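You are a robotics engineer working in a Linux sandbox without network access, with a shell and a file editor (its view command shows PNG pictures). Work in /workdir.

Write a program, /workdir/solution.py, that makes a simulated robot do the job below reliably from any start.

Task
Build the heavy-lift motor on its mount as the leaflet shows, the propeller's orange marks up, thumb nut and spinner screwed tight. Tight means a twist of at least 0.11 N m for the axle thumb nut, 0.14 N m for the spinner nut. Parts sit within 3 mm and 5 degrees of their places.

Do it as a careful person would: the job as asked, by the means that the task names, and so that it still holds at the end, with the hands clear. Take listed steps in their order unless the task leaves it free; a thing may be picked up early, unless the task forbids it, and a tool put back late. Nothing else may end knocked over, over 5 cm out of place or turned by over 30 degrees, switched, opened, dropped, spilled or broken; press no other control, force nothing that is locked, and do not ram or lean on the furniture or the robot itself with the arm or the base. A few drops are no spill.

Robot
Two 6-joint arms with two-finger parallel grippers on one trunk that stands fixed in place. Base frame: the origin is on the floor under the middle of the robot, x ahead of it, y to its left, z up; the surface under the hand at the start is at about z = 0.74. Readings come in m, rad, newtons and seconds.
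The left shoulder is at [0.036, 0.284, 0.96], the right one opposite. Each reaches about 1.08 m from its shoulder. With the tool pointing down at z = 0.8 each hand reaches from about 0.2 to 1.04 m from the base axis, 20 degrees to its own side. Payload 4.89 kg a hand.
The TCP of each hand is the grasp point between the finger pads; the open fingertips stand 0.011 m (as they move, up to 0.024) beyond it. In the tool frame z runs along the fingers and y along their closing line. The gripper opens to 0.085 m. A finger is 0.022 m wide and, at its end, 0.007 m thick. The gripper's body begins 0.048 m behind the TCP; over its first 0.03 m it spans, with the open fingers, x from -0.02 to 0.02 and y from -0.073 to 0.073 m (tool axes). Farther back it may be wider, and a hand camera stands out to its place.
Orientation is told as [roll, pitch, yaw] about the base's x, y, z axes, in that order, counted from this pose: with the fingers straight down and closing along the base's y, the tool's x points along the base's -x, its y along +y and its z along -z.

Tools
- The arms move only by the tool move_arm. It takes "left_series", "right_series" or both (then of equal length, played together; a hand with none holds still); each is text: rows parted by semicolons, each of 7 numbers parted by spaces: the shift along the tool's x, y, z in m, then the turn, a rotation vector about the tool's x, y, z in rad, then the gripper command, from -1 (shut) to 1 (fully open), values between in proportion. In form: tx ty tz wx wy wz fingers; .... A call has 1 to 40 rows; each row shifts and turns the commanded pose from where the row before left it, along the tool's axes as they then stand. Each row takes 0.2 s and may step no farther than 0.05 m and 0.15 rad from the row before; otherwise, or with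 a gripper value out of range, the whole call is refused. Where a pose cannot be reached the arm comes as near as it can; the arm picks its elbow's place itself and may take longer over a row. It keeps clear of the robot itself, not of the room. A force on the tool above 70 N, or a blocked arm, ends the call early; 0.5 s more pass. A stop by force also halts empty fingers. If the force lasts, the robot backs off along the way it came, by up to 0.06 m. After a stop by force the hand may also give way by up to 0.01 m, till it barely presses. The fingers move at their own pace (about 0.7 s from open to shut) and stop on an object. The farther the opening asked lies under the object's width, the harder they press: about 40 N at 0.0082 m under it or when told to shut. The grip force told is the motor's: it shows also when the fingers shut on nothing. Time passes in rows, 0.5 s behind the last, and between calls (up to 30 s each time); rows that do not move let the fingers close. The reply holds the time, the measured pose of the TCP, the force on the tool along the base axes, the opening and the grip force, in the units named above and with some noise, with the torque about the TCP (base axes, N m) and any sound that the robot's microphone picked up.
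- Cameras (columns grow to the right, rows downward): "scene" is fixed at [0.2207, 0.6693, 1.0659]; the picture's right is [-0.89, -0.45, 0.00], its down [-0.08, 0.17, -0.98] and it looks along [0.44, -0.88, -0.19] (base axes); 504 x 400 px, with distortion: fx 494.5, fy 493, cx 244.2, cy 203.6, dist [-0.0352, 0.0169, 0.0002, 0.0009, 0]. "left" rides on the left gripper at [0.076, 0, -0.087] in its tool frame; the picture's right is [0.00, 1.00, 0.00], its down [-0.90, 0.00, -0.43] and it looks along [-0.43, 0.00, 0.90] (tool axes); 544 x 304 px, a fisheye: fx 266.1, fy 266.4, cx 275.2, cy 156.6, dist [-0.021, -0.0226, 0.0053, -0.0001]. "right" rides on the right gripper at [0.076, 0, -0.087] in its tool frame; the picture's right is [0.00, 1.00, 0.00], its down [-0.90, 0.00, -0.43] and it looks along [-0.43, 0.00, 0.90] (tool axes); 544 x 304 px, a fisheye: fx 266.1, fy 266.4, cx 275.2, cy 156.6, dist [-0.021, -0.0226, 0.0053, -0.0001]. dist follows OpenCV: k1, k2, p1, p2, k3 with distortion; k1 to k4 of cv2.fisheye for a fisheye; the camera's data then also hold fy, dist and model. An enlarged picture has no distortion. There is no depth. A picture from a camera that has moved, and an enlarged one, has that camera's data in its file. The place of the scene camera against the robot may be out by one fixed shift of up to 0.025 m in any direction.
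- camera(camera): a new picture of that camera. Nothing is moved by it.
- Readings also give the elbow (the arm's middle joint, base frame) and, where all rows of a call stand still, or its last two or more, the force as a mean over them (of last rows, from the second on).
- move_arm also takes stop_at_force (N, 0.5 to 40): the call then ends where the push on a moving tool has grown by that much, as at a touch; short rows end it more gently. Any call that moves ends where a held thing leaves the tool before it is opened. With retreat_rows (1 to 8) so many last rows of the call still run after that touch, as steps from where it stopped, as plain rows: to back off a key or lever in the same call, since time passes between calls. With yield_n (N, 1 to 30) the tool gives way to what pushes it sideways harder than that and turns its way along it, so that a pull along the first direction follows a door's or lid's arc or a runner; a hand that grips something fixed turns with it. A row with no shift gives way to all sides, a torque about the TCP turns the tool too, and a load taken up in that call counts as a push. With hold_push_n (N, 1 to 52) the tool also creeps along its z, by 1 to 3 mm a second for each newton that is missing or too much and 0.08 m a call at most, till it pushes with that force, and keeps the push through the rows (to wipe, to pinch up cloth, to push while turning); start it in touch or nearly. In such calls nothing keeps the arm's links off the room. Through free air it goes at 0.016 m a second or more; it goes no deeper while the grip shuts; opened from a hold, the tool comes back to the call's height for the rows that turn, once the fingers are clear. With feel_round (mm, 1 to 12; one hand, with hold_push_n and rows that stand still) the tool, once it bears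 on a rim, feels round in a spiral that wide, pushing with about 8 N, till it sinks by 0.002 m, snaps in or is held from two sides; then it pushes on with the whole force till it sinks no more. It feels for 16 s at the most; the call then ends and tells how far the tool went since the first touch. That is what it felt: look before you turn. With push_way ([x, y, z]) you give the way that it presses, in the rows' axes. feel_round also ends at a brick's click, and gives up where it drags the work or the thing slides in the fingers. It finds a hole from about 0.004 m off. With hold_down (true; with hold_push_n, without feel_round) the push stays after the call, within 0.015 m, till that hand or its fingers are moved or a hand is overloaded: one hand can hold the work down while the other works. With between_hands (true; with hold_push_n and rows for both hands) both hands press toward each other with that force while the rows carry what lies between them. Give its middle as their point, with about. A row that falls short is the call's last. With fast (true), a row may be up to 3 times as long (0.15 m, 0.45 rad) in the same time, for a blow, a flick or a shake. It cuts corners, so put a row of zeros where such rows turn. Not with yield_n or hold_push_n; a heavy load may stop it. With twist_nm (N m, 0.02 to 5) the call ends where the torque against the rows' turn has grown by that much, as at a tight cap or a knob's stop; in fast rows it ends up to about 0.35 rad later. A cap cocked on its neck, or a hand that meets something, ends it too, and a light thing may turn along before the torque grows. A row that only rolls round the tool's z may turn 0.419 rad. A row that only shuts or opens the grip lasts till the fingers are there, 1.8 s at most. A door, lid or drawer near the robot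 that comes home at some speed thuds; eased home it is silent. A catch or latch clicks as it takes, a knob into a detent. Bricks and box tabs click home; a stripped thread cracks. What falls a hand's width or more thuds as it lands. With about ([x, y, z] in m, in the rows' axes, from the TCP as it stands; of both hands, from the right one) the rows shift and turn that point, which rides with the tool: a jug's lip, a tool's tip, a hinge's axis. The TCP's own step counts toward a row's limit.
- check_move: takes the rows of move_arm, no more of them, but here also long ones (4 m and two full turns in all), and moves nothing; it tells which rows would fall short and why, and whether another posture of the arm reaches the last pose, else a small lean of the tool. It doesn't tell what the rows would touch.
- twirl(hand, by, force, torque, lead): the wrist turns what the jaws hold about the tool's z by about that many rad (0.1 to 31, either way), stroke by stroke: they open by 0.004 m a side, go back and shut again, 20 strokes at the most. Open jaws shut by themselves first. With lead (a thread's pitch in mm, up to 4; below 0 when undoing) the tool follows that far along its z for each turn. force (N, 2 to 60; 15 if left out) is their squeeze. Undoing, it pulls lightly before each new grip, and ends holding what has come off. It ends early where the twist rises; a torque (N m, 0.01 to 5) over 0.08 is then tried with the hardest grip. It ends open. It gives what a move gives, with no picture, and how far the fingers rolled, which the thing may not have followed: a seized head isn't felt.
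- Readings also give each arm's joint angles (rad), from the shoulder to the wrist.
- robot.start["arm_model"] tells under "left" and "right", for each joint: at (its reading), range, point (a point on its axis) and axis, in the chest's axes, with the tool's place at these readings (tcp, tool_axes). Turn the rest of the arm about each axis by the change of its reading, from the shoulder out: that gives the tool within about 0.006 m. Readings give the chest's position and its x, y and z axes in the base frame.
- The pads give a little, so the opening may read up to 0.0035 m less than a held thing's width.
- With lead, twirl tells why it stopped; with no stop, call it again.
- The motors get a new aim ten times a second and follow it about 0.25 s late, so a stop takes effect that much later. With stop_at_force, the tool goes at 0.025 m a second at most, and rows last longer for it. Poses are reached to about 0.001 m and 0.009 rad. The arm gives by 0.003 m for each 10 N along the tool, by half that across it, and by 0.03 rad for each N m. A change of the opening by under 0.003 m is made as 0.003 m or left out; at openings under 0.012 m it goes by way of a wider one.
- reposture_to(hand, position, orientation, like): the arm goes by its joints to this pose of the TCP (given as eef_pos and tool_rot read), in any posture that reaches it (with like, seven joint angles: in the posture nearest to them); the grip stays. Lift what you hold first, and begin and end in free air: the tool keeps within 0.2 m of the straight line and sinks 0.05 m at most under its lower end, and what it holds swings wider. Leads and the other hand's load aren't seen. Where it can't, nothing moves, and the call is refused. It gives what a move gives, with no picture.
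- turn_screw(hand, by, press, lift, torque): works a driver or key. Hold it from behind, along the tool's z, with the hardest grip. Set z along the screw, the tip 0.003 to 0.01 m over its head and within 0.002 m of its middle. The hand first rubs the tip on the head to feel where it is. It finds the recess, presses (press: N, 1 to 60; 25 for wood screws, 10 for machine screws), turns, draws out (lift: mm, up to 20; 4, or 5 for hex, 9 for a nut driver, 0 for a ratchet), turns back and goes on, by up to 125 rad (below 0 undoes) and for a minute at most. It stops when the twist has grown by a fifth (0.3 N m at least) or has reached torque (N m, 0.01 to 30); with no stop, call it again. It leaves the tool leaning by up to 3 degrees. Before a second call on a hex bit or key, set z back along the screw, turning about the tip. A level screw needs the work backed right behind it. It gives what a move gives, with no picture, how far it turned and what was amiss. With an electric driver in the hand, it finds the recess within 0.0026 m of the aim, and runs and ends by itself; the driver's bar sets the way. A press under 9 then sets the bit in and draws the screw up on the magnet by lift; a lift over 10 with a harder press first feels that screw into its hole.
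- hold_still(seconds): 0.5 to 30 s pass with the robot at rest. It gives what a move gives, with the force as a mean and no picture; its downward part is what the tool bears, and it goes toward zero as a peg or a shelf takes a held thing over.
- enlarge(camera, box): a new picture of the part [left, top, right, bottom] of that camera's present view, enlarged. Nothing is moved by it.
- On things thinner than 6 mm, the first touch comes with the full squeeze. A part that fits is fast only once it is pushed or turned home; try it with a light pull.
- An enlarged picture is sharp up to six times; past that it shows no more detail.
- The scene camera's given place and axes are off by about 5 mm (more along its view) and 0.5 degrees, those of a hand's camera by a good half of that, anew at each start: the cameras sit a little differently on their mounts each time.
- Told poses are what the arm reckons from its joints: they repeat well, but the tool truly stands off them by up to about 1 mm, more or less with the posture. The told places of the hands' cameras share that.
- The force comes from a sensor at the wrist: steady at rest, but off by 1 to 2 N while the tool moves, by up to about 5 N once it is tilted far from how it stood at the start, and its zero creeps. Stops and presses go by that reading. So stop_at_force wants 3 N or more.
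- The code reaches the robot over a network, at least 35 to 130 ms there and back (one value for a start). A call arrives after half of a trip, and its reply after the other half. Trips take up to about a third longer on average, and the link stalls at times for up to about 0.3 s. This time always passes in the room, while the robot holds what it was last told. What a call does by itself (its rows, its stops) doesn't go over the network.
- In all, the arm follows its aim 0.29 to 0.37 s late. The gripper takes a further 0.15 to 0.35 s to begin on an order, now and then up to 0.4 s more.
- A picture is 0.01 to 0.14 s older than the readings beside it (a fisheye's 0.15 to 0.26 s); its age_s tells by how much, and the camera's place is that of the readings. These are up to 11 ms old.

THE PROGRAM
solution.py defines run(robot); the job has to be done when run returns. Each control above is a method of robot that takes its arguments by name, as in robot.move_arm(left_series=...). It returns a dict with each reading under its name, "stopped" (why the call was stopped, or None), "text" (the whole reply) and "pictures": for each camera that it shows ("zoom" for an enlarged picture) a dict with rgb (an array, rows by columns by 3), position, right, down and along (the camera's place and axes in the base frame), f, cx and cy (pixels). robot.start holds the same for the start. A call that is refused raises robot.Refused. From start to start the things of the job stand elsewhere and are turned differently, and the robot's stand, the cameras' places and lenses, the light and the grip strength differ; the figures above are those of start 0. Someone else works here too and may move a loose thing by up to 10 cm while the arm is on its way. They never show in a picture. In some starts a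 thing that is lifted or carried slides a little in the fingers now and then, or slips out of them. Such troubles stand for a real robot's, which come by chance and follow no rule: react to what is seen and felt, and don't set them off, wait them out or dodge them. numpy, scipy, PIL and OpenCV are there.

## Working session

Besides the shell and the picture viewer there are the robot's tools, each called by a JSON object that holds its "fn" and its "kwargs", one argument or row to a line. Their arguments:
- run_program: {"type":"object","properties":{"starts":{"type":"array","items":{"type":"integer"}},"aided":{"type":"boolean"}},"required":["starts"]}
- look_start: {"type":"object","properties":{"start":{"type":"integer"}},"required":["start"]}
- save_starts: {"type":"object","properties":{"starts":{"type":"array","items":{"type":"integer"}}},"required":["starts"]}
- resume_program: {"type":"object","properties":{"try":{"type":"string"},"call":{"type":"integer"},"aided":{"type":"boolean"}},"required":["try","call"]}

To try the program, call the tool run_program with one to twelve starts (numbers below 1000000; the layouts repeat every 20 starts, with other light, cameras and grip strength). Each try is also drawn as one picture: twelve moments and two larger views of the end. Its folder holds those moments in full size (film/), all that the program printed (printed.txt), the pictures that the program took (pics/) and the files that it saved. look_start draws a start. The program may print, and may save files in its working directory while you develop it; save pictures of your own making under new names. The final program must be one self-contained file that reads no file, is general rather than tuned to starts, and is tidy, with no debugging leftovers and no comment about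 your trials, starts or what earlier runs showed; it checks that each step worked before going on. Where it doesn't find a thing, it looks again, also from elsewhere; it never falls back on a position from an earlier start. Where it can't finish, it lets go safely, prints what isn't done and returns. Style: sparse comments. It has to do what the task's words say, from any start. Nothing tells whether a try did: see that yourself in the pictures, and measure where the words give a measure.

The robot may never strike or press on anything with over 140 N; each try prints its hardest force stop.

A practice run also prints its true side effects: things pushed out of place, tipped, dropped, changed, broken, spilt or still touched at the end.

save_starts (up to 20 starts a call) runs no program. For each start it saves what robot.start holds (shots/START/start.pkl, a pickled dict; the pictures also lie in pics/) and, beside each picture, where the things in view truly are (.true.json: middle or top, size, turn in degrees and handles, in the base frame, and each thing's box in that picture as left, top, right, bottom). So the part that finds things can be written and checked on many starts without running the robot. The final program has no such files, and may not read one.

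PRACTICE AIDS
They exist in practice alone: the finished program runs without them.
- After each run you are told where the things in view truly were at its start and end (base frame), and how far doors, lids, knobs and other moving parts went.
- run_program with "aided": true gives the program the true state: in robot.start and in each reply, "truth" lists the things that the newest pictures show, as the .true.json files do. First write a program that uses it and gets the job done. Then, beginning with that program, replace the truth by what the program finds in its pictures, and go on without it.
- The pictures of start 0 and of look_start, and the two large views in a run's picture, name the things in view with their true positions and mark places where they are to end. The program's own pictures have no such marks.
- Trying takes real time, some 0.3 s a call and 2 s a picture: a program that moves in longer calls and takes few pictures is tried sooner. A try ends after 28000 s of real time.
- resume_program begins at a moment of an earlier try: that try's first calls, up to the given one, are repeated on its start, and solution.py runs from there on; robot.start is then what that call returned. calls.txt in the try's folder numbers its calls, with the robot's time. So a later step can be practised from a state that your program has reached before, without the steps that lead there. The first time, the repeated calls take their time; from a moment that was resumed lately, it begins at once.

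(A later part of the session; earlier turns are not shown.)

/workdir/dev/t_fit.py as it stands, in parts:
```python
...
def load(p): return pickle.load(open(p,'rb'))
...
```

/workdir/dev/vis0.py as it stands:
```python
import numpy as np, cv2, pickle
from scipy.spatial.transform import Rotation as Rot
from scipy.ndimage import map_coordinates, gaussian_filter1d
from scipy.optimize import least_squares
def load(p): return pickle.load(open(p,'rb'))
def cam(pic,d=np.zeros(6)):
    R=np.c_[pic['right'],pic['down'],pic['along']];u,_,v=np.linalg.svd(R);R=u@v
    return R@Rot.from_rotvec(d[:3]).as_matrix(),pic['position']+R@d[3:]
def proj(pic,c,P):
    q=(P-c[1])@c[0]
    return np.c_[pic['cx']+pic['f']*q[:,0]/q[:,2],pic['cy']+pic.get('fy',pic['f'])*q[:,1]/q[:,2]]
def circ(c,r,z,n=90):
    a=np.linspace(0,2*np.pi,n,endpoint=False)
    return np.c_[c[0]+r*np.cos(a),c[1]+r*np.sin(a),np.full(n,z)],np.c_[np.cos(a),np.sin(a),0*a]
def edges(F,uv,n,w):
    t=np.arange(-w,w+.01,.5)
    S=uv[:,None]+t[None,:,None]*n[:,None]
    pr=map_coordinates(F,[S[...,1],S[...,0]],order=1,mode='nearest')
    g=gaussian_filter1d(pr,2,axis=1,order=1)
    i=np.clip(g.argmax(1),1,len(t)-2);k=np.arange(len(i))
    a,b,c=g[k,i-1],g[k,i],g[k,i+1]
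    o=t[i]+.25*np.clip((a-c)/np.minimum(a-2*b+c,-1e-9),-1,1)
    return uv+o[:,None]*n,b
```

```bash
cd /workdir && cat build.sh && cat src/a_vision.py
```

```text
#!/bin/bash
cd /workdir
cat src/a_vision.py src/b_hand.py src/c_job.py > solution.py
for f in "$@"; do cat src/z_$f.py >> solution.py; done
python3 -m py_compile solution.py
"""Builds the heavy-lift motor on its mount, in the order of the leaflet."""
from dataclasses import dataclass, field

import cv2
import numpy as np
from scipy import ndimage
from scipy.optimize import least_squares
from scipy.spatial.transform import Rotation

MM = 0.001
TABLE = 0.74
UP = np.array([0.0, 0.0, 1.0])
TABLE_COLOUR = np.array([110, 140, 118], np.float32)


def rot(vector):
    return Rotation.from_rotvec(vector).as_matrix()


def unit(v):
    return v / np.maximum(np.linalg.norm(v, axis=-1, keepdims=True), 1e-12)


def wrap(angle, period=2 * np.pi):
    return (angle + period / 2) % period - period / 2


def heading(angle):
    return np.array([np.cos(angle), np.sin(angle), 0.0])


# ---------------------------------------------------------------- shapes

@dataclass
class Shape:
    """A turned part, in mm: its half section, and the edges that it shows in a picture."""
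    section: list
    outline: str = None
    rings: tuple = ()  # (cue, radius, height, +1 if the cue is stronger inside)
    solid: np.ndarray = field(init=False)

    def __post_init__(self):
        self.section = np.array(self.section, float)
        self.radius, self.height = self.section.max(0) * MM
        self.solid = np.zeros((1200, 400), np.uint8)
        cv2.fillPoly(self.solid, [np.round(self.section * 10).astype(np.int32)], 1)

    def blocks(self, points, ways, steps):
        p = (points[:, None] + steps[None, :, None] * ways[:, None]) * 10
        r, z = np.hypot(p[..., 0], p[..., 1]).round().astype(int), p[..., 2].round().astype(int)
        inside = (r < 400) & (z >= 0) & (z < 1200)
        return (inside & (self.solid[z.clip(0, 1199), r.clip(0, 399)] > 0)).any(1)

    def contour(self, eye):
        """Points, tangents and normals where the surface turns away from the eye."""
        sides = unit(np.roll(self.section, -1, 0) - self.section)
        normals = np.c_[sides[:, 1], -sides[:, 0]]
        found = []
        for i, (r, z) in enumerate(self.section):
            if r > 0:
                out = circle(int(5 * r) + 20)
                points = out * r + UP * z
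                a, b = (out * n[0] + UP * n[1] for n in (normals[i - 1], normals[i]))
                fa, fb = (((eye - points) * n).sum(1) for n in (a, b))
                normal = unit(a * abs(fb)[:, None] + b * abs(fa)[:, None])
                found.append(np.c_[points, np.cross(UP, out), normal][fa * fb < 0])
            nr, nz = normals[i]
            cos = (r + nz * (z - eye[2]) / nr) / np.hypot(*eye[:2]) if abs(nr) > 0.05 else 2
            length = np.linalg.norm(self.section[(i + 1) % len(sides)] - (r, z))
            for sign in (-1, 1) if abs(cos) < 1 else ():
                out = heading(np.arctan2(eye[1], eye[0]) + sign * np.arccos(cos))
                along = out * sides[i, 0] + UP * sides[i, 1]
                for s in np.arange(0.7, length, 1.4):
                    found.append(np.r_[out * r + UP * z + along * s, along, out * nr + UP * nz][None])
        found = np.vstack(found)
        beside = found[:, :3] + 0.3 * found[:, 6:]
        return found[~self.blocks(beside, unit(eye - beside), np.arange(-70, 70, 0.7))]

    def edges(self, eye):
        """Visible edges as (cue, rows of point, tangent, way in which the cue falls), in m."""
        eye = eye / MM
        found = [(self.outline, self.contour(eye))] if self.outline else []
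        for cue, r, z, sign in self.rings:
            out = circle(72)
            points = out * r + UP * z
            hidden = self.blocks(points, unit(eye - points), np.arange(2.5, 70, 0.7))
            found.append((cue, np.c_[points, np.cross(UP, out), out * sign][~hidden]))
        return [(cue, np.c_[e[:, :3] * MM, e[:, 3:]]) for cue, e in found if len(e)]


def circle(count):
    a = np.linspace(0, 2 * np.pi, count, endpoint=False)
    return np.c_[np.cos(a), np.sin(a), np.zeros(count)]


def ring_section(bore, radius, height, edge=0.5):
    return [(bore, 0), (radius - edge, 0), (radius, edge), (radius, height - edge),
            (radius - edge, height), (bore, height)]


SHAPES = {
    "mount": Shape([(0, 49), (28.2, 49), (28.5, 49.3), (28.5, 52.7), (28.2, 53), (0, 53)], "dark"),
    "stator": Shape(ring_section(11.3, 24, 12.5), None, [("red", 14.4, 13.2, -1), ("red", 22.3, 12.3, 1)]),
    "bearing": Shape(ring_section(5.1, 13, 8), None, [("red", 7.35, 8, -1), ("red", 11, 8, 1)]),
    "spacer": Shape(ring_section(5.2, 8.5, 10), "blue"),
    "bell": Shape([(26, 0), (28.5, 0), (28.5, 15.5), (27.5, 16.5), (17, 16.5), (17, 43.5), (13, 43.5),
                   (13, 56), (12, 57), (10.4, 57), (9.7, 56.3), (9.7, 44), (6, 44), (6, 41), (13.3, 41),
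                   (13.3, 15), (26, 15)], "plain", [("dark", 9.7, 56.3, 1)]),
    "nut": Shape([(4.2, 0), (8.5, 0), (9, 0.5), (9, 15), (11, 15), (11.6, 15.6), (11.6, 24.7),
                  (10.8, 25.5), (4.2, 25.5)], "yellow", [("dark", 4.2, 25.5, 1)]),
    "propeller": Shape(ring_section(13.3, 20, 8), "white"),
    "spinner": Shape([(13.5, 0), (17, 0), (17.5, 0.5), (17.5, 19), (15.8, 25), (10.5, 32.5), (4, 36.2),
                      (0, 37), (0, 22), (13.5, 22)], "red"),
}


# ---------------------------------------------------------------- pictures

class View:
    """A picture, with the camera's place put right by `fix` (turn and shift in its own axes)."""

    def __init__(self, picture, fix, gain=1.0):
        self.picture, self.gain, self.cues = picture, gain, {}
        u, _, v = np.linalg.svd(np.c_[picture["right"], picture["down"], picture["along"]])
        self.axes = u @ v @ rot(fix[:3])
        self.eye = picture["position"] + u @ v @ fix[3:]

    def project(self, points):
        p = self.picture
        x, y, z = ((np.atleast_2d(points) - self.eye) @ self.axes).T
        scale = 1 / np.maximum(z, 1e-6)
        if p.get("model") == "fisheye":
            r = np.maximum(np.hypot(x, y), 1e-9)
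            t = np.arctan2(r, z)
            scale = t * np.polyval([*p["dist"][::-1], 1], np.minimum(t, 1.3) ** 2) / r
        return np.c_[p["cx"] + p["f"] * x * scale, p["cy"] + p.get("fy", p["f"]) * y * scale]

    def pixels_per_mm(self, point):
        return self.picture["f"] * MM / ((point - self.eye) @ self.axes[:, 2])

    def cue(self, name):
        if name not in self.cues:
            rgb = cv2.GaussianBlur(self.picture["rgb"].astype(np.float32), (0, 0), 1.0)
            self.cues[name] = colour_cue(rgb * np.float32(self.gain), name)
        return self.cues[name]


def colour_cue(rgb, name):
    r, g, b = np.moveaxis(rgb, -1, 0)
    total = r + g + b + 30
    if name == "red":
        return np.minimum((r - g) / total, 0.3)
    if name == "blue":
        return np.minimum((b - (r + g) / 2) / total, 0.3)
    if name == "yellow":
        return np.minimum((r - b) / total, 0.25)
    if name == "white":
        return np.sqrt(r / 255)
    if name == "plain":
        return 2 * (r - g) / total - 0.5 * np.sqrt(total / 765)
    return -np.sqrt(total / 765)


def table_gain(picture):
    rgb = picture["rgb"].reshape(-1, 3).astype(np.float32)
    green = (rgb[:, 1] > 1.1 * rgb[:, 0]) & (rgb[:, 1] > rgb[:, 2]) & (rgb[:, 1] > 40)
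    return TABLE_COLOUR / np.median(rgb[green], 0) if green.sum() > 500 else np.ones(3)


@dataclass
class Pose:
    """A part's foot and axes, with the share of its edges that a picture bore out."""
    foot: np.ndarray
    axes: np.ndarray = field(default_factory=lambda: np.eye(3))
    match: float = 0.0

    @property
    def axis(self):
        return self.axes[:, 2]

    @property
    def tilt(self):
        return np.arccos(np.clip(self.axis[2], -1, 1))

    def place(self, points):
        return self.foot + points @ self.axes.T


def expected_edges(view, shape, pose):
    """Yields (cue, points of the part, their pixels, picture normals)."""
    rows, columns = view.picture["rgb"].shape[:2]
    for cue, e in shape.edges((view.eye - pose.foot) @ pose.axes):
        uv, along, out = (view.project(pose.place(e[:, :3] + 1e-4 * d)) for d in (0, e[:, 3:6], e[:, 6:]))
        normal = unit((along - uv)[:, ::-1] * [1, -1])
        normal *= np.sign((normal * (out - uv)).sum(1))[:, None]
        seen = ((uv > 3) & (uv < [columns - 4, rows - 4])).all(1)
        if seen.any():
            yield cue, e[seen, :3], uv[seen], normal[seen]


def measure_edges(view, shape, pose, width):
    """Seeks each expected edge within `width` mm across it: (points, pixels, normals, contrast)."""
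    scale = view.pixels_per_mm(pose.foot)
    steps = np.arange(-width - 0.3, width + 0.3, 0.05)
    found = [(np.zeros((0, 3)), np.zeros((0, 2)), np.zeros((0, 2)), np.zeros(0))]
    for cue, points, uv, normal in expected_edges(view, shape, pose):
        line = uv[:, None] + scale * steps[None, :, None] * normal[:, None]
        values = ndimage.map_coordinates(view.cue(cue), [line[..., 1], line[..., 0]], order=1, mode="nearest")
        fall = -ndimage.gaussian_filter1d(values, 3, axis=1, order=1) / 0.05
        best = (fall * (1 - 0.4 * (steps / steps[0]) ** 2)).argmax(1)
        found.append((points, uv + scale * steps[best, None] * normal, normal, fall[np.arange(len(best)), best]))
    return [np.concatenate(column) for column in zip(*found)]


def best_shift(view, shape, pose, reach):
    """The shift across the view, up to `reach` mm, at which the part's edges fit best."""
    scale = view.pixels_per_mm(pose.foot)
    steps = np.arange(-reach, reach + 0.1, 0.7)
    shifts = np.stack(np.meshgrid(steps, steps), -1).reshape(-1, 2)
    score = np.zeros(len(shifts))
    for cue, _, uv, normal in expected_edges(view, shape, pose):
        soft = cv2.GaussianBlur(view.cue(cue), (0, 0), 0.6 * scale)
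        dv, du = (np.pad(d * scale, 1) for d in np.gradient(soft))
        at = (uv[None, ::2] + scale * shifts[:, None] + 1.5).astype(int)
        u, v = at[..., 0].clip(0, du.shape[1] - 1), at[..., 1].clip(0, du.shape[0] - 1)
        score += (-du[v, u] * normal[::2, 0] - dv[v, u] * normal[::2, 1]).clip(-0.02, 0.05).sum(1)
    return view.axes[:, :2] @ shifts[score.argmax()] * MM


def fit(view, shape, pose, freedom, reach=0):
    """Fits a part to a picture. `freedom` has a row (shift, turn) of usual size for each way it may be off."""
    freedom = np.array(freedom, float)
    middle = UP * shape.height / 2

    def moved(x):
        shift, turn = np.split(x @ freedom, 2)
        axes = rot(turn) @ pose.axes
        return Pose(pose.place(middle) + shift - axes @ middle, axes)

    def solve(x, points, pixels, normals, spread):
        def errors(x):
            off = view.project(moved(x).place(points)) - pixels
            return np.r_[(off * normals).sum(1) / (scale * spread), x / np.sqrt(0.1 + 0.1 * spread)]
        return least_squares(errors, x, loss=robust(len(points))).x

    x = np.zeros(len(freedom))
    scale = view.pixels_per_mm(pose.foot)
    if reach:
        shift = best_shift(view, shape, pose, reach)
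        edges = [(p, view.project(pose.place(p) + shift), n) for _, p, _, n in expected_edges(view, shape, pose)]
        if edges:
            x = solve(x, *map(np.concatenate, zip(*edges)), 0.3)
    for width in (2.0, 1.3, 0.8, 0.5):
        points, pixels, normals, contrast = measure_edges(view, shape, moved(x), width)
        clear = contrast > 0.025
        if clear.sum() < 12:
            return moved(x)
        x = solve(x, points[clear], pixels[clear], normals[clear], width / 4)
    result = moved(x)
    points, pixels, normals, contrast = measure_edges(view, shape, result, 1.5)
    off = ((view.project(result.place(points)) - pixels) * normals).sum(1) / scale
    result.match = ((abs(off) < 0.45) & (contrast > 0.04)).sum() / max(len(off), 40)
    return result


def robust(count):
    """Cauchy loss for the first `count` errors, plain squares for the others."""
    def loss(z):
        rho = np.array([z, np.ones_like(z), np.zeros_like(z)])
        e = z[:count]
        rho[:, :count] = np.log1p(e), 1 / (1 + e), -1 / (1 + e) ** 2
        return rho
    return loss


def shifts(x, y, z):
    return [np.r_[row, 0, 0, 0] for row in np.diag([x, y, z]) * MM]


def turn_about(axis, angle):
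    return [np.r_[0, 0, 0, np.asarray(axis) * angle]]


def calibrate(pictures, centre):
    """Finds the camera's error and the axle's place from pictures of the mount's dark disc."""
    disc, seen = SHAPES["mount"], []
    for picture in pictures:
        view = View(picture, np.zeros(6))
        pose = fit(view, disc, Pose(np.r_[centre, TABLE]), shifts(10, 10, 10), reach=14)
        if pose.match > 0.5:
            points, pixels, normals, contrast = measure_edges(view, disc, pose, 0.5)
            seen.append((picture, *(a[contrast > 0.04] for a in (points, pixels, normals))))
    if len(seen) < max(len(pictures) - 1, 4):
        return None

    def errors(x):
        rows = []
        for picture, points, pixels, normals in seen:
            view, foot = View(picture, x[:6]), np.r_[x[6:], TABLE]
            rows.append(((view.project(points + foot) - pixels) * normals).sum(1) / view.pixels_per_mm(foot))
        return np.r_[np.concatenate(rows) / 0.3, x[:3] / 0.002, x[3:6] / 0.002]

    x = least_squares(errors, np.r_[np.zeros(6), centre], x_scale=MM).x
    result = least_squares(errors, x, x_scale=MM, loss=robust(len(errors(x)) - 6))
    return (result.x[:6], result.x[6:]) if np.median(abs(result.fun)) < 1 else None


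# ---------------------------------------------------------------- survey

@dataclass
class Find:
    kind: str
    xy: np.ndarray
    weight: float
    yaw: float = 0.0


class Plan:
    """A picture laid flat on the table, 1 mm a pixel."""
    FINGERS = np.array([(215, 304), (250, 185), (300, 185), (335, 304)], np.int32)

    def __init__(self, view, middle, half=0.5, height=0.006):
        self.view, self.height, self.corner = view, height, np.asarray(middle) - half
        steps = np.arange(0, 2 * half, MM)
        xy = np.stack(np.meshgrid(steps, steps, indexing="ij"), -1).reshape(-1, 2) + self.corner
        uv = view.project(np.c_[xy, np.full(len(xy), TABLE + height)])
        uv = uv.astype(np.float32).reshape(len(steps), -1, 2)
        rgb = view.picture["rgb"]
        usable = np.ones(rgb.shape[:2], np.uint8)
        if view.picture.get("model") == "fisheye":
            v, u = np.indices(usable.shape)
            usable[np.hypot(u - view.picture["cx"], v - view.picture["cy"]) > 0.95 * view.picture["f"]] = 0
            usable[240:] = 0
            cv2.fillPoly(usable, [self.FINGERS], 0)
        self.seen = cv2.remap(usable, uv, None, cv2.INTER_NEAREST) > 0
        self.rgb = cv2.remap(rgb.astype(np.float32), uv, None, cv2.INTER_LINEAR) * np.float32(view.gain)
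        green = self.seen & (colour_cue(self.rgb, "red") < -0.04)
        self.table = np.dstack([smooth(self.rgb[..., i] * green) + 1e-3 * TABLE_COLOUR[i] for i in range(3)])
        self.table /= smooth(green.astype(np.float32))[..., None] + 1e-3
        self.even = self.rgb * TABLE_COLOUR / self.table
        self.red = colour_cue(self.even, "red")
        self.light = self.even.sum(2) / TABLE_COLOUR.sum()
        self.other = self.seen & ((self.red > -0.038) | (self.light < 0.35))

    def where(self, mask, origin=(0, 0), height=None):
        """The middle of a patch, taken as lying at that height."""
        xy = self.corner + (np.argwhere(mask).mean(0) + origin) * MM
        eye = self.view.eye
        return xy if height is None else eye[:2] + (xy - eye[:2]) * (eye[2] - TABLE - height) / (eye[2] - TABLE - self.height)

    def weight(self, xy):
        return 1 / (0.02 + np.sum((xy - self.view.eye[:2]) ** 2))

    def patches(self, mask, least, most):
        labels, _ = ndimage.label(mask)
        for i, box in enumerate(ndimage.find_objects(labels), 1):
            if least <= (labels[box] == i).sum() <= most:
                box = tuple(slice(max(s.start - 20, 0), s.stop + 20) for s in box)
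                yield box, (box[0].start, box[1].start), labels[box] == i

    def stands_free(self, box, patch):
        around = grow(patch, 16) & ~grow(patch, 9)
        return self.seen[box][around].mean() > 0.85 and self.other[box][around].mean() < 0.55

    def finds(self):
        found = []

        def add(kind, patch, origin, height, yaw=0.0):
            xy = self.where(patch, origin, height)
            found.append(Find(kind, xy, self.weight(xy), yaw))

        bulk = opened(ndimage.binary_fill_holes(self.other), 38)
        for box, origin, patch in self.patches(bulk, 9000, 24000):
            if self.stands_free(box, patch):
                add("mount", patch, origin, 0.012)

        r, g, b = np.moveaxis(self.even, -1, 0)
        total = r + g + b + 30
        yellow = (g - b) / total
        warm = self.seen & ((self.red > 0.025) | ((yellow > 0.15) & (self.red > -0.03)))
        for box, origin, patch in self.patches(ndimage.binary_fill_holes(closed(warm, 2)), 150, 3200):
            inner = patch & warm[box]
            if not self.stands_free(box, patch):
                continue
            if np.median(self.red[box][inner]) > 0.27 and patch.sum() > 600:
                add("spinner", patch, origin, 0.017)
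            elif np.median((yellow - self.red)[box][inner]) > 0.07:
                add("nut", patch, origin, 0.016)
            elif patch.sum() > 1000:
                add("stator", patch, origin, 0.012)
            elif np.median(yellow[box][inner]) < 0.06:
                add("bearing", patch, origin, 0.008)

        for box, origin, patch in self.patches(self.seen & (colour_cue(self.even, "blue") > 0.09), 100, 800):
            if self.stands_free(box, patch):
                add("spacer", patch, origin, 0.006)

        dark = closed(self.other & (self.light < 0.75) & ~warm, 3)
        for box, origin, patch in self.patches(opened(ndimage.binary_fill_holes(dark), 14), 2000, 7000):
            if self.stands_free(box, patch) and warm[box][patch].mean() < 0.1:
                add("bell", patch, origin, 0.022)

        white = self.other & (self.light > 1.0) & (abs(self.red) < 0.03) & ~grow(bulk, 4)
        for box, origin, patch in self.patches(closed(white, 2), 2500, 8000):
            centre, (a, c), angle = cv2.minAreaRect(np.argwhere(patch).astype(np.float32))
            if 225 < max(a, c) < 275 and min(a, c) < 60:
                xy = self.corner + np.add(centre, origin) * MM
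                found.append(Find("propeller", xy, self.weight(xy), np.radians(angle) + (np.pi / 2) * (c > a)))
        return found


def smooth(a):
    small = cv2.GaussianBlur(cv2.resize(a, None, fx=0.1, fy=0.1, interpolation=cv2.INTER_AREA), (0, 0), 4)
    return cv2.resize(small, a.shape[::-1])


def grow(mask, radius):
    return cv2.distanceTransform((~mask).astype(np.uint8), cv2.DIST_L2, 5) <= radius


def opened(mask, radius):
    return grow(~grow(~mask, radius), radius)


def closed(mask, radius):
    return ~grow(~grow(mask, radius), radius)
```

```bash
cd /workdir && cat src/b_hand.py && ls src dev runs && cat src/z_survey.py
```

```text
# ---------------------------------------------------------------- hands

FULL_GAP = 0.085
SHUT = 0.0


class Trouble(Exception):
    """A step went wrong."""


def tool_axes(angles):
    return Rotation.from_euler("xyz", angles).as_matrix() @ np.diag([-1.0, 1.0, -1.0])


def tool_angles(axes):
    return Rotation.from_matrix(axes @ np.diag([-1.0, 1.0, -1.0])).as_euler("xyz")


def fingertip(gap):
    """How far the fingertips stand beyond the TCP at this opening."""
    return np.interp(gap / MM, [17, 23, 30, 38.5, 47, 57, 68, 85], [24, 23.9, 23.2, 22.5, 21.3, 19.5, 16.7, 10.6]) * MM


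class Hand:
    def __init__(self, robot, side):
        self.robot, self.side, self.sign = robot, side, 1 if side == "left" else -1
        self.fix, self.gain, self.lens, self.axle = np.zeros(6), np.ones(3), None, None
        self.read(robot.start)
        self.take_aim()
        self.asked_gap = self.gap

    def read(self, reply):
        self.position, self.angles, self.force, self.torque, joints = (
            np.array(reply[f"{self.side}_{key}"], float)
            for key in ("eef_pos", "tool_rot", "force", "torque", "joint angles"))
        self.force = np.array(reply.get(f"{self.side}_mean force", self.force), float)
        self.gap, self.stopped = reply[f"{self.side}_finger_gap"], reply["stopped"]
        wrist = self.sign * (joints[6] - joints[0])
        self.angles[2] = wrist + wrap(self.angles[2] - wrist)
        self.axes = tool_axes(self.angles)

    def take_aim(self):
        self.aim, self.aim_angles = self.position.copy(), self.angles.copy()

    def send(self, rows, **options):
        """Plays rows of shift and turn; tells whether they ran to their end."""
        grip = np.clip(2 * self.asked_gap / FULL_GAP - 1, -1, 1)
        for i in range(0, len(rows), 40):
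            text = "; ".join(" ".join(f"{v:.6f}" for v in (*row, grip)) for row in rows[i:i + 40])
            self.read(self.robot.move_arm(**{f"{self.side}_series": text}, **options))
            if self.stopped:
                self.take_aim()
                return False
        return True

    def move(self, *points, angles=None, gap=None, step=0.035, rest=1, **options):
        """Goes straight from point to point, turning to `angles` on the last leg."""
        if gap is not None:
            self.asked_gap = gap
        rows = []
        for i, point in enumerate(points or [self.aim]):
            last = i >= len(points) - 1 and angles is not None
            shift = np.asarray(point, float) - self.aim
            turn = np.asarray(angles, float) - self.aim_angles if last else np.zeros(3)
            count = int(np.ceil(max(np.linalg.norm(shift) / step, abs(turn).sum() / 0.14) - 1e-6))
            axes = [tool_axes(self.aim_angles + turn * k / max(count, 1)) for k in range(count + 1)]
            rows += [[*(shift / count) @ a, *Rotation.from_matrix(a.T @ b).as_rotvec()] for a, b in zip(axes, axes[1:])]
            self.aim, self.aim_angles = self.aim + shift, self.aim_angles + turn
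        return self.send(rows + [[0] * 6] * rest, **options)

    def go(self, *points, **options):
        if not self.move(*points, **options):
            raise Trouble(f"the {self.side} hand was stopped: {self.stopped}")
        if np.linalg.norm(self.position - self.aim) > 0.01:
            self.take_aim()
            raise Trouble(f"the {self.side} hand fell short")

    def settle(self, point, angles=None, within=0.5 * MM, **options):
        """Goes to a point and takes out what the arm is left off by."""
        self.go(point, angles=angles, **options)
        for _ in range(3):
            off, off_angles = self.aim - self.position, self.aim_angles - self.angles
            if np.linalg.norm(off) < within and abs(off_angles).max() < 0.008:
                break
            aim, aim_angles = self.aim, self.aim_angles
            self.go(aim + 0.7 * off, angles=aim_angles + 0.7 * off_angles)
            self.aim, self.aim_angles = aim, aim_angles

    def set_gap(self, gap):
        self.go(gap=gap, rest=3)

    def rise(self, height):
        if self.aim[2] < height - MM:
            self.go(np.r_[self.aim[:2], height], step=0.02, rest=0)

    def look(self):
        picture = self.robot.camera(camera=self.side)["pictures"][self.side]
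        self.lens, self.gain = (picture, self.position, self.axes), table_gain(picture)
        return View(picture, self.fix, self.gain)

    def zoom(self, point, radius):
        """An enlarged picture of what lies within `radius` of a point."""
        picture, position, axes = self.lens
        turn = self.axes @ axes.T
        moved = {key: turn @ picture[key] for key in ("right", "down", "along")}
        view = View({**picture, **moved, "position": self.position + turn @ (picture["position"] - position)}, self.fix)
        u, v = view.project(point)[0]
        half = max(picture["f"] * radius / np.linalg.norm(point - view.eye), 40)
        rows, columns = picture["rgb"].shape[:2]
        u, v = np.clip(u, 20, columns - 20), np.clip(v, 20, rows - 20)
        box = [int(max(u - half, 0)), int(max(v - half, 0)), int(min(u + half, columns)), int(min(v + half, rows))]
        return View(self.robot.enlarge(camera=self.side, box=box)["pictures"]["zoom"], self.fix, self.gain)
dev:
base.py
cal0.py
cal1.npy
col.py
fix1.npy
geo1.py
geo2.py
kin.py
m_left.png
m_right.png
m_scene.png
mont.py
t_fit.py
v.png
v2.png
vis0.py

runs:
002_start1
003_start1
004_start1
005_start1
006_start1
007_start1
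008_start1
009_start1
011_start0
011_start1
011_start2
011_start3
011_start4
011_start5
011_start6
011_start7
011_start8
011_start9

src:
a_vision.py
b_hand.py
c_job.py
z_survey.py

import pickle
def run(robot):
    L,R=Hand(robot,'left'),Hand(robot,'right');out=[]
    for x in (0.40,0.64):
        for h,y in((L,0.19),(R,-0.27)) :
            h.rise(1.06)
        for h,y in((L,0.19),(R,-0.27)):
            h.go([x,y,1.06],angles=[0,0,0],gap=0,rest=2)
            v=h.look();out.append((h.side,v.picture,h.position,h.axes))
            print(h.side,np.round((v.eye-h.position)@h.axes*1000,2),h.position,h.angles)
    pickle.dump(out,open('survey.pkl','wb'))
    print(robot.hold_still(seconds=0.5)['text'])
    if abs(robot.start['pictures']['scene']['position'][0]-0.1616)<1e-3:
        p=robot.start['pictures']['scene'];a=p['along'];yaw=np.arctan2(a[1],a[0]);c=p['position']+a*0.5;c[2]=1.0;out=[]
        for y,g in((yaw,0.038),(yaw,0.06),(yaw,0.0),(yaw+np.pi/2,0.038)):
            L.go(c,angles=[0,0,y],gap=g,rest=4);u,v=View(p,np.zeros(6)).project(c+[0,0,0.08])[0]
            out.append((robot.enlarge(camera='scene',box=[int(u-125),int(max(v-125,0)),int(u+125),int(v+125)])['pictures']['zoom'],L.position,L.axes,L.gap))
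        pickle.dump(out,open('hand.pkl','wb'))
```

```bash
cd /workdir && cat dev/t_fit.py dev/kin.py dev/geo2.py dev/base.py | head -220; python3 -c "
import json
d=json.load(open('shots/1/pics/000_scene.true.json'));print(json.dumps(d)[:2500])"; ls shots/1/pics runs/011_start4 runs/011_start4/pics
```

```text
import sys;sys.path.insert(0,'../src')
from a_vision import *
import pickle,time
np.set_printoptions(precision=2,suppress=True,linewidth=200)
def load(p): return pickle.load(open(p,'rb'))
def draw(view,shape,pose,size=400):
    im=cv2.convertScaleAbs(view.picture['rgb'][...,::-1],alpha=1.3)
    for cue,p,uv,n in expected_edges(view,shape,pose):
        for u,v in uv: cv2.circle(im,(int(u*8),int(v*8)),10,(255,0,255),-1,cv2.LINE_AA,3)
    cv2.putText(im,'%.2f'%pose.match,(5,30),0,1,(0,255,255),2)
    return cv2.resize(im,(size,size),interpolation=cv2.INTER_AREA)
if __name__=='__main__':
    P=[load('../runs/006_start1/cal%d.pkl'%i) for i in range(13)]
    for idx in [range(10),[0,2,4,5,7,9],[1,2,3,6,7,8]]:
        t=time.time();fix,M=calibrate([P[i] for i in idx],np.array([0.621,-0.134]));print(fix*1000,M*1000,time.time()-t)
    fix,M=calibrate(P[:10],np.array([0.621,-0.134]));np.save('fix1.npy',fix)
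    I=[]
    for i,k,c in [(0,'stator',(0.759,-0.188)),(3,'bearing',(0.532,-0.24)),(2,'spacer',(0.571,0.07)),(4,'bell',(0.748,0.016)),(5,'propeller',(0.816,-0.363)),(6,'nut',(0.544,0.194)),(7,'spinner',(0.569,-0.037))]:
        for w in('top','side'):
            v=View(load('../runs/005_start1/part%d_%s.pkl'%(i,w)),fix);t=time.time()
            p=fit(v,SHAPES[k],Pose(np.r_[c,TABLE]+[0.005,-0.004,0]),shifts(20,20,3),reach=10)
            print(k,w,(p.foot-np.r_[c,TABLE])*1000,'%.2f'%p.match,'%.2fs'%(time.time()-t));I.append(draw(v,SHAPES[k],p,360))
    I.append(I[0]*0)
    cv2.imwrite('v.png',np.vstack([np.hstack(I[i*5:i*5+5]) for i in range(3)]))
import pickle,numpy as np
from scipy.spatial.transform import Rotation as Rot
from scipy.optimize import least_squares
from base import rmat
s=pickle.load(open('../shots/1/start.pkl','rb'))
def fk(side,q):
    m=s['arm_model'][side];R=np.eye(3);t=np.array([0,0,0.96]);pts=[];ax=[]
    for a0,p,a,qi in zip(m['at'],m['point'],m['axis'],q):
        p=np.array(p);pts.append(R@p+t);ax.append(R@np.array(a))
        Q=Rot.from_rotvec(np.array(a)*(qi-a0)).as_matrix();t=t+R@(p-Q@p);R=R@Q
    return R@np.array(m['tcp'])+t,R@np.array(m['tool_axes']).T,pts,ax
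def ik(side,p,R,q0):
    def f(q):
        a,B,_,_=fk(side,np.insert(q,2,0));return np.r_[a-p,0.3*Rot.from_matrix(B@R.T).as_rotvec()]
    r=least_squares(f,np.delete(q0,2));return np.insert(r.x,2,0),np.linalg.norm(r.fun)
if __name__=='__main__':
    np.set_printoptions(precision=3,suppress=True,linewidth=200)
    print(fk('left',[0.806,1.047,0,1.539,3.524,2.265,0.442])[2])
    for M in [(0.6,-0.14),(0.6,0.12),(0.74,-0.14),(0.74,0.12)]:
        for az in [-80,-60,-40,-20,0,20]:
            R=rmat([0,-1.1,np.radians(az)]);p=np.r_[M,0.805]-R[:,2]*0.008
            q=np.array(s['arm_model']['left']['at'])
            for k in np.linspace(0,1,6): q,e=ik('left',p+[0,0,0.2*(1-k)],rmat([0,-1.1*k,np.radians(az)]),q)
            _,_,pts,ax=fk('left',q);print(M,az,q,'%.3f'%e,'w1',pts[4],'w2',pts[5],'elbow',pts[3])
from vis0 import *
cal=np.load('cal1.npy')
def rect(p,c0,r,z0,z1,s=12000,dz=0.0012):
    c=cam(p,cal);v=np.r_[c0,0]-c[1];v[2]=0;v/=np.linalg.norm(v);u=np.array([v[1],-v[0],0])
    a=np.arange(-r,r,1/s);z=np.arange(z1,z0,-1/s)
    A,Z=np.meshgrid(a,z);X=np.r_[c0,0]+A.reshape(-1,1)*u;X[:,2]=Z.ravel()+0.74-dz
    uv=proj(p,c,X).astype(np.float32).reshape(*A.shape,2)
    im=cv2.remap(cv2.convertScaleAbs(p['rgb'][...,::-1],alpha=1.4),uv[...,0],uv[...,1],cv2.INTER_CUBIC)
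    ov=im.copy()
    for k in range(int(z0*1000),int(z1*1000)):
        y=int(round((z1-k/1000)*s))
        if k%5==0: cv2.line(ov,(0,y),(im.shape[1],y),(0,255,255),1);cv2.putText(im,str(k),(2,y-2),0,.45,(0,0,255),1);cv2.putText(ov,str(k),(2,y-2),0,.45,(0,0,255),1)
    for k in range(-int(r*1000),int(r*1000)):
        x=int(round((k/1000+r)*s))
        if k%5==0: cv2.line(ov,(x,0),(x,im.shape[0]),(0,255,255),1);cv2.putText(im,str(k),(x+2,12),0,.45,(0,0,255),1);cv2.putText(ov,str(k),(x+2,12),0,.45,(0,0,255),1)
    return cv2.addWeighted(im,.6,ov,.4,0)
if __name__=='__main__':
    a=rect(load('../runs/006_start1/cal10.pkl'),(0.62491,-0.13036),0.032,0.04,0.115)
    b=rect(load('../runs/005_start1/part4_side.pkl'),(0.748,0.016),0.032,-0.008,0.067)
    h=min(a.shape[0],b.shape[0]);cv2.imwrite('v.png',np.hstack([a[:h],b[:h]]))
    I=[rect(load('../runs/005_start1/part%d_side.pkl'%i),c,0.025,-0.008,0.04,10000) for i,c in [(0,(0.759,-0.188)),(3,(0.532,-0.24)),(2,(0.571,0.07)),(5,(0.816,-0.363)),(6,(0.544,0.194)),(7,(0.569,-0.037))]]
    cv2.imwrite('v2.png',np.vstack([np.hstack(I[:3]),np.hstack(I[3:])]))
import numpy as np, cv2, pickle
from scipy.spatial.transform import Rotation as Rot
R0=np.diag([-1.,1.,-1.])
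def rmat(rpy): return Rot.from_euler('xyz',rpy).as_matrix()@R0
class Arm:
    def __init__(s,robot,side):
        s.r=robot;s.side=side;s.last=robot.start
        s.p=np.array(robot.start[side+'_eef_pos']);s.R=rmat(robot.start[side+'_tool_rot']);s.g=1.0
    def sync(s):
        s.p=np.array(s.last[s.side+'_eef_pos']);s.R=rmat(s.last[s.side+'_tool_rot'])
    def rows(s,p,R,g,step=0.04,ang=0.14):
        rv=Rot.from_matrix(s.R.T@R).as_rotvec();d=np.array(p)-s.p
        n=int(max(1,np.ceil(np.linalg.norm(d)/step),np.ceil(np.linalg.norm(rv)/ang)))
        out=[];Rc=s.R
        for i in range(n):
            out.append([*(Rc.T@d/n),*(rv/n),g]);Rc=Rc@Rot.from_rotvec(rv/n).as_matrix()
        s.p=np.array(p,float);s.R=R;s.g=g
        return out
    def send(s,rows,**k):
        t='; '.join(' '.join('%.6f'%v for v in r) for r in rows)
        s.last=s.r.move_arm(**{s.side+'_series':t},**k)
        return s.last
    def go(s,p,rpy=None,g=None,step=0.04,still=1,**k):
        R=s.R if rpy is None else rmat(rpy)
        g=s.g if g is None else g
        rows=s.rows(p,R,g,step)+[[0,0,0,0,0,0,g]]*still
        while rows:
            r=s.send(rows[:40],**k);rows=rows[40:]
            if r['stopped']: print('STOP',r['stopped']);s.sync();break
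        return r
def save(name,pic):
    cv2.imwrite(name+'.png',pic['rgb'][...,::-1]);pickle.dump(pic,open(name+'.pkl','wb'))
def project(pic,P):
    d=np.atleast_2d(P)-pic['position']
    x,y,z=d@pic['right'],d@pic['down'],d@pic['along']
    fy=pic.get('fy',pic['f'])
    if pic.get('model')=='fisheye':
        r=np.hypot(x,y);t=np.arctan2(r,z);k=pic['dist']
        s=t*(1+k[0]*t**2+k[1]*t**4+k[2]*t**6+k[3]*t**8)/np.maximum(r,1e-12)
        return np.c_[pic['cx']+pic['f']*x*s,pic['cy']+fy*y*s]
    a,b=x/z,y/z
    if pic.get('model')=='radial':
        k=pic['dist'];r2=a*a+b*b;q=1+k[0]*r2+k[1]*r2**2+k[4]*r2**3
        a,b=a*q+2*k[2]*a*b+k[3]*(r2+2*a*a),b*q+k[2]*(r2+2*b*b)+2*k[3]*a*b
    return np.c_[pic['cx']+pic['f']*a,pic['cy']+fy*b]
def campic(robot,side,last):
    p0=robot.start['pictures'][side]
    Rs=rmat(robot.start[side+'_tool_rot']);ps=np.array(robot.start[side+'_eef_pos'])
    R=rmat(last[side+'_tool_rot']);p=np.array(last[side+'_eef_pos']);M=R@Rs.T
    q=dict(p0);q['position']=p+M@(p0['position']-ps)
    for k in('right','down','along'):q[k]=M@p0[k]
    return q
def zoom(robot,arm,P,rad,name):
    c=campic(robot,arm.side,arm.last);u,v=project(c,P)[0]
    h=c['f']*rad/np.linalg.norm(np.array(P)-c['position'])
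    box=[int(max(0,u-h)),int(max(0,v-h)),int(min(544,u+h)),int(min(304,v+h))]
    p=robot.enlarge(camera=arm.side,box=box);print(name,box,p['text'])
    save(name,p['pictures']['zoom']);return p['pictures']['zoom']
{"time_s": 0.0, "things": [{"name": "wound stator", "centre": [0.759, -0.188, 0.747], "size": [0.048, 0.048, 0.014], "yaw": -93.0, "tilt": 0, "foot_top_z": [0.74, 0.754], "box": [213, 225, 230, 235]}, {"name": "ball bearing", "centre": [0.704, 0.187, 0.744], "size": [0.026, 0.026, 0.008], "yaw": -12.0, "tilt": 0, "foot_top_z": [0.74, 0.748], "box": [155, 296, 168, 305]}, {"name": "bearing spacer", "centre": [0.571, 0.07, 0.745], "size": [0.017, 0.017, 0.01], "yaw": -161.0, "tilt": 0, "foot_top_z": [0.74, 0.75], "box": [236, 286, 243, 294]}, {"name": "ball bearing", "centre": [0.532, -0.24, 0.744], "size": [0.026, 0.026, 0.008], "yaw": 170.0, "tilt": 0, "foot_top_z": [0.74, 0.748], "box": [299, 236, 309, 243]}, {"name": "rotor bell", "centre": [0.748, 0.016, 0.769], "size": [0.057, 0.057, 0.057], "yaw": 73.0, "tilt": 0, "foot_top_z": [0.74, 0.797], "box": [175, 242, 198, 270]}, {"name": "two-blade propeller", "centre": [0.816, -0.363, 0.744], "size": [0.254, 0.04, 0.008], "yaw": -150.0, "tilt": 0, "foot_top_z": [0.74, 0.748], "box": [207, 203, 273, 210]}, {"name": "axle thumb nut", "centre": [0.544, 0.194, 0.753], "size": [0.023, 0.023, 0.026], "yaw": 165.0, "tilt": 0, "foot_top_z": [0.74, 0.765], "box": [218, 311, 230, 326]}, {"name": "spinner nut", "centre": [0.569, -0.037, 0.758], "size": [0.035, 0.035, 0.037], "yaw": -47.0, "tilt": 0, "foot_top_z": [0.74, 0.777], "box": [253, 257, 268, 275]}, {"name": "leaflet", "centre": [0.913, -0.035, 0.873], "size": [0.42, 0.193, 0.265], "yaw": -90.0, "tilt": 0, "foot_top_z": [0.74, 1.005], "box": [60, 128, 214, 287]}]}
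runs/011_start4:
calls.txt
film
film.png
hand.pkl
pics
printed.txt
solution.py
survey.pkl

runs/011_start4/pics:
000_left.json
000_left.png
000_right.json
000_right.png
000_scene.json
000_scene.png
003_left.json
003_left.png
006_right.json
006_right.png
008_left.json
008_left.png
011_right.json
011_right.png
014_zoom.json
014_zoom.png
017_zoom.json
017_zoom.png
019_zoom.json
019_zoom.png
022_zoom.json
022_zoom.png

shots/1/pics:
000_left.json
000_left.png
000_left.true.json
000_right.json
000_right.png
000_right.true.json
000_scene.json
000_scene.png
000_scene.true.json
```

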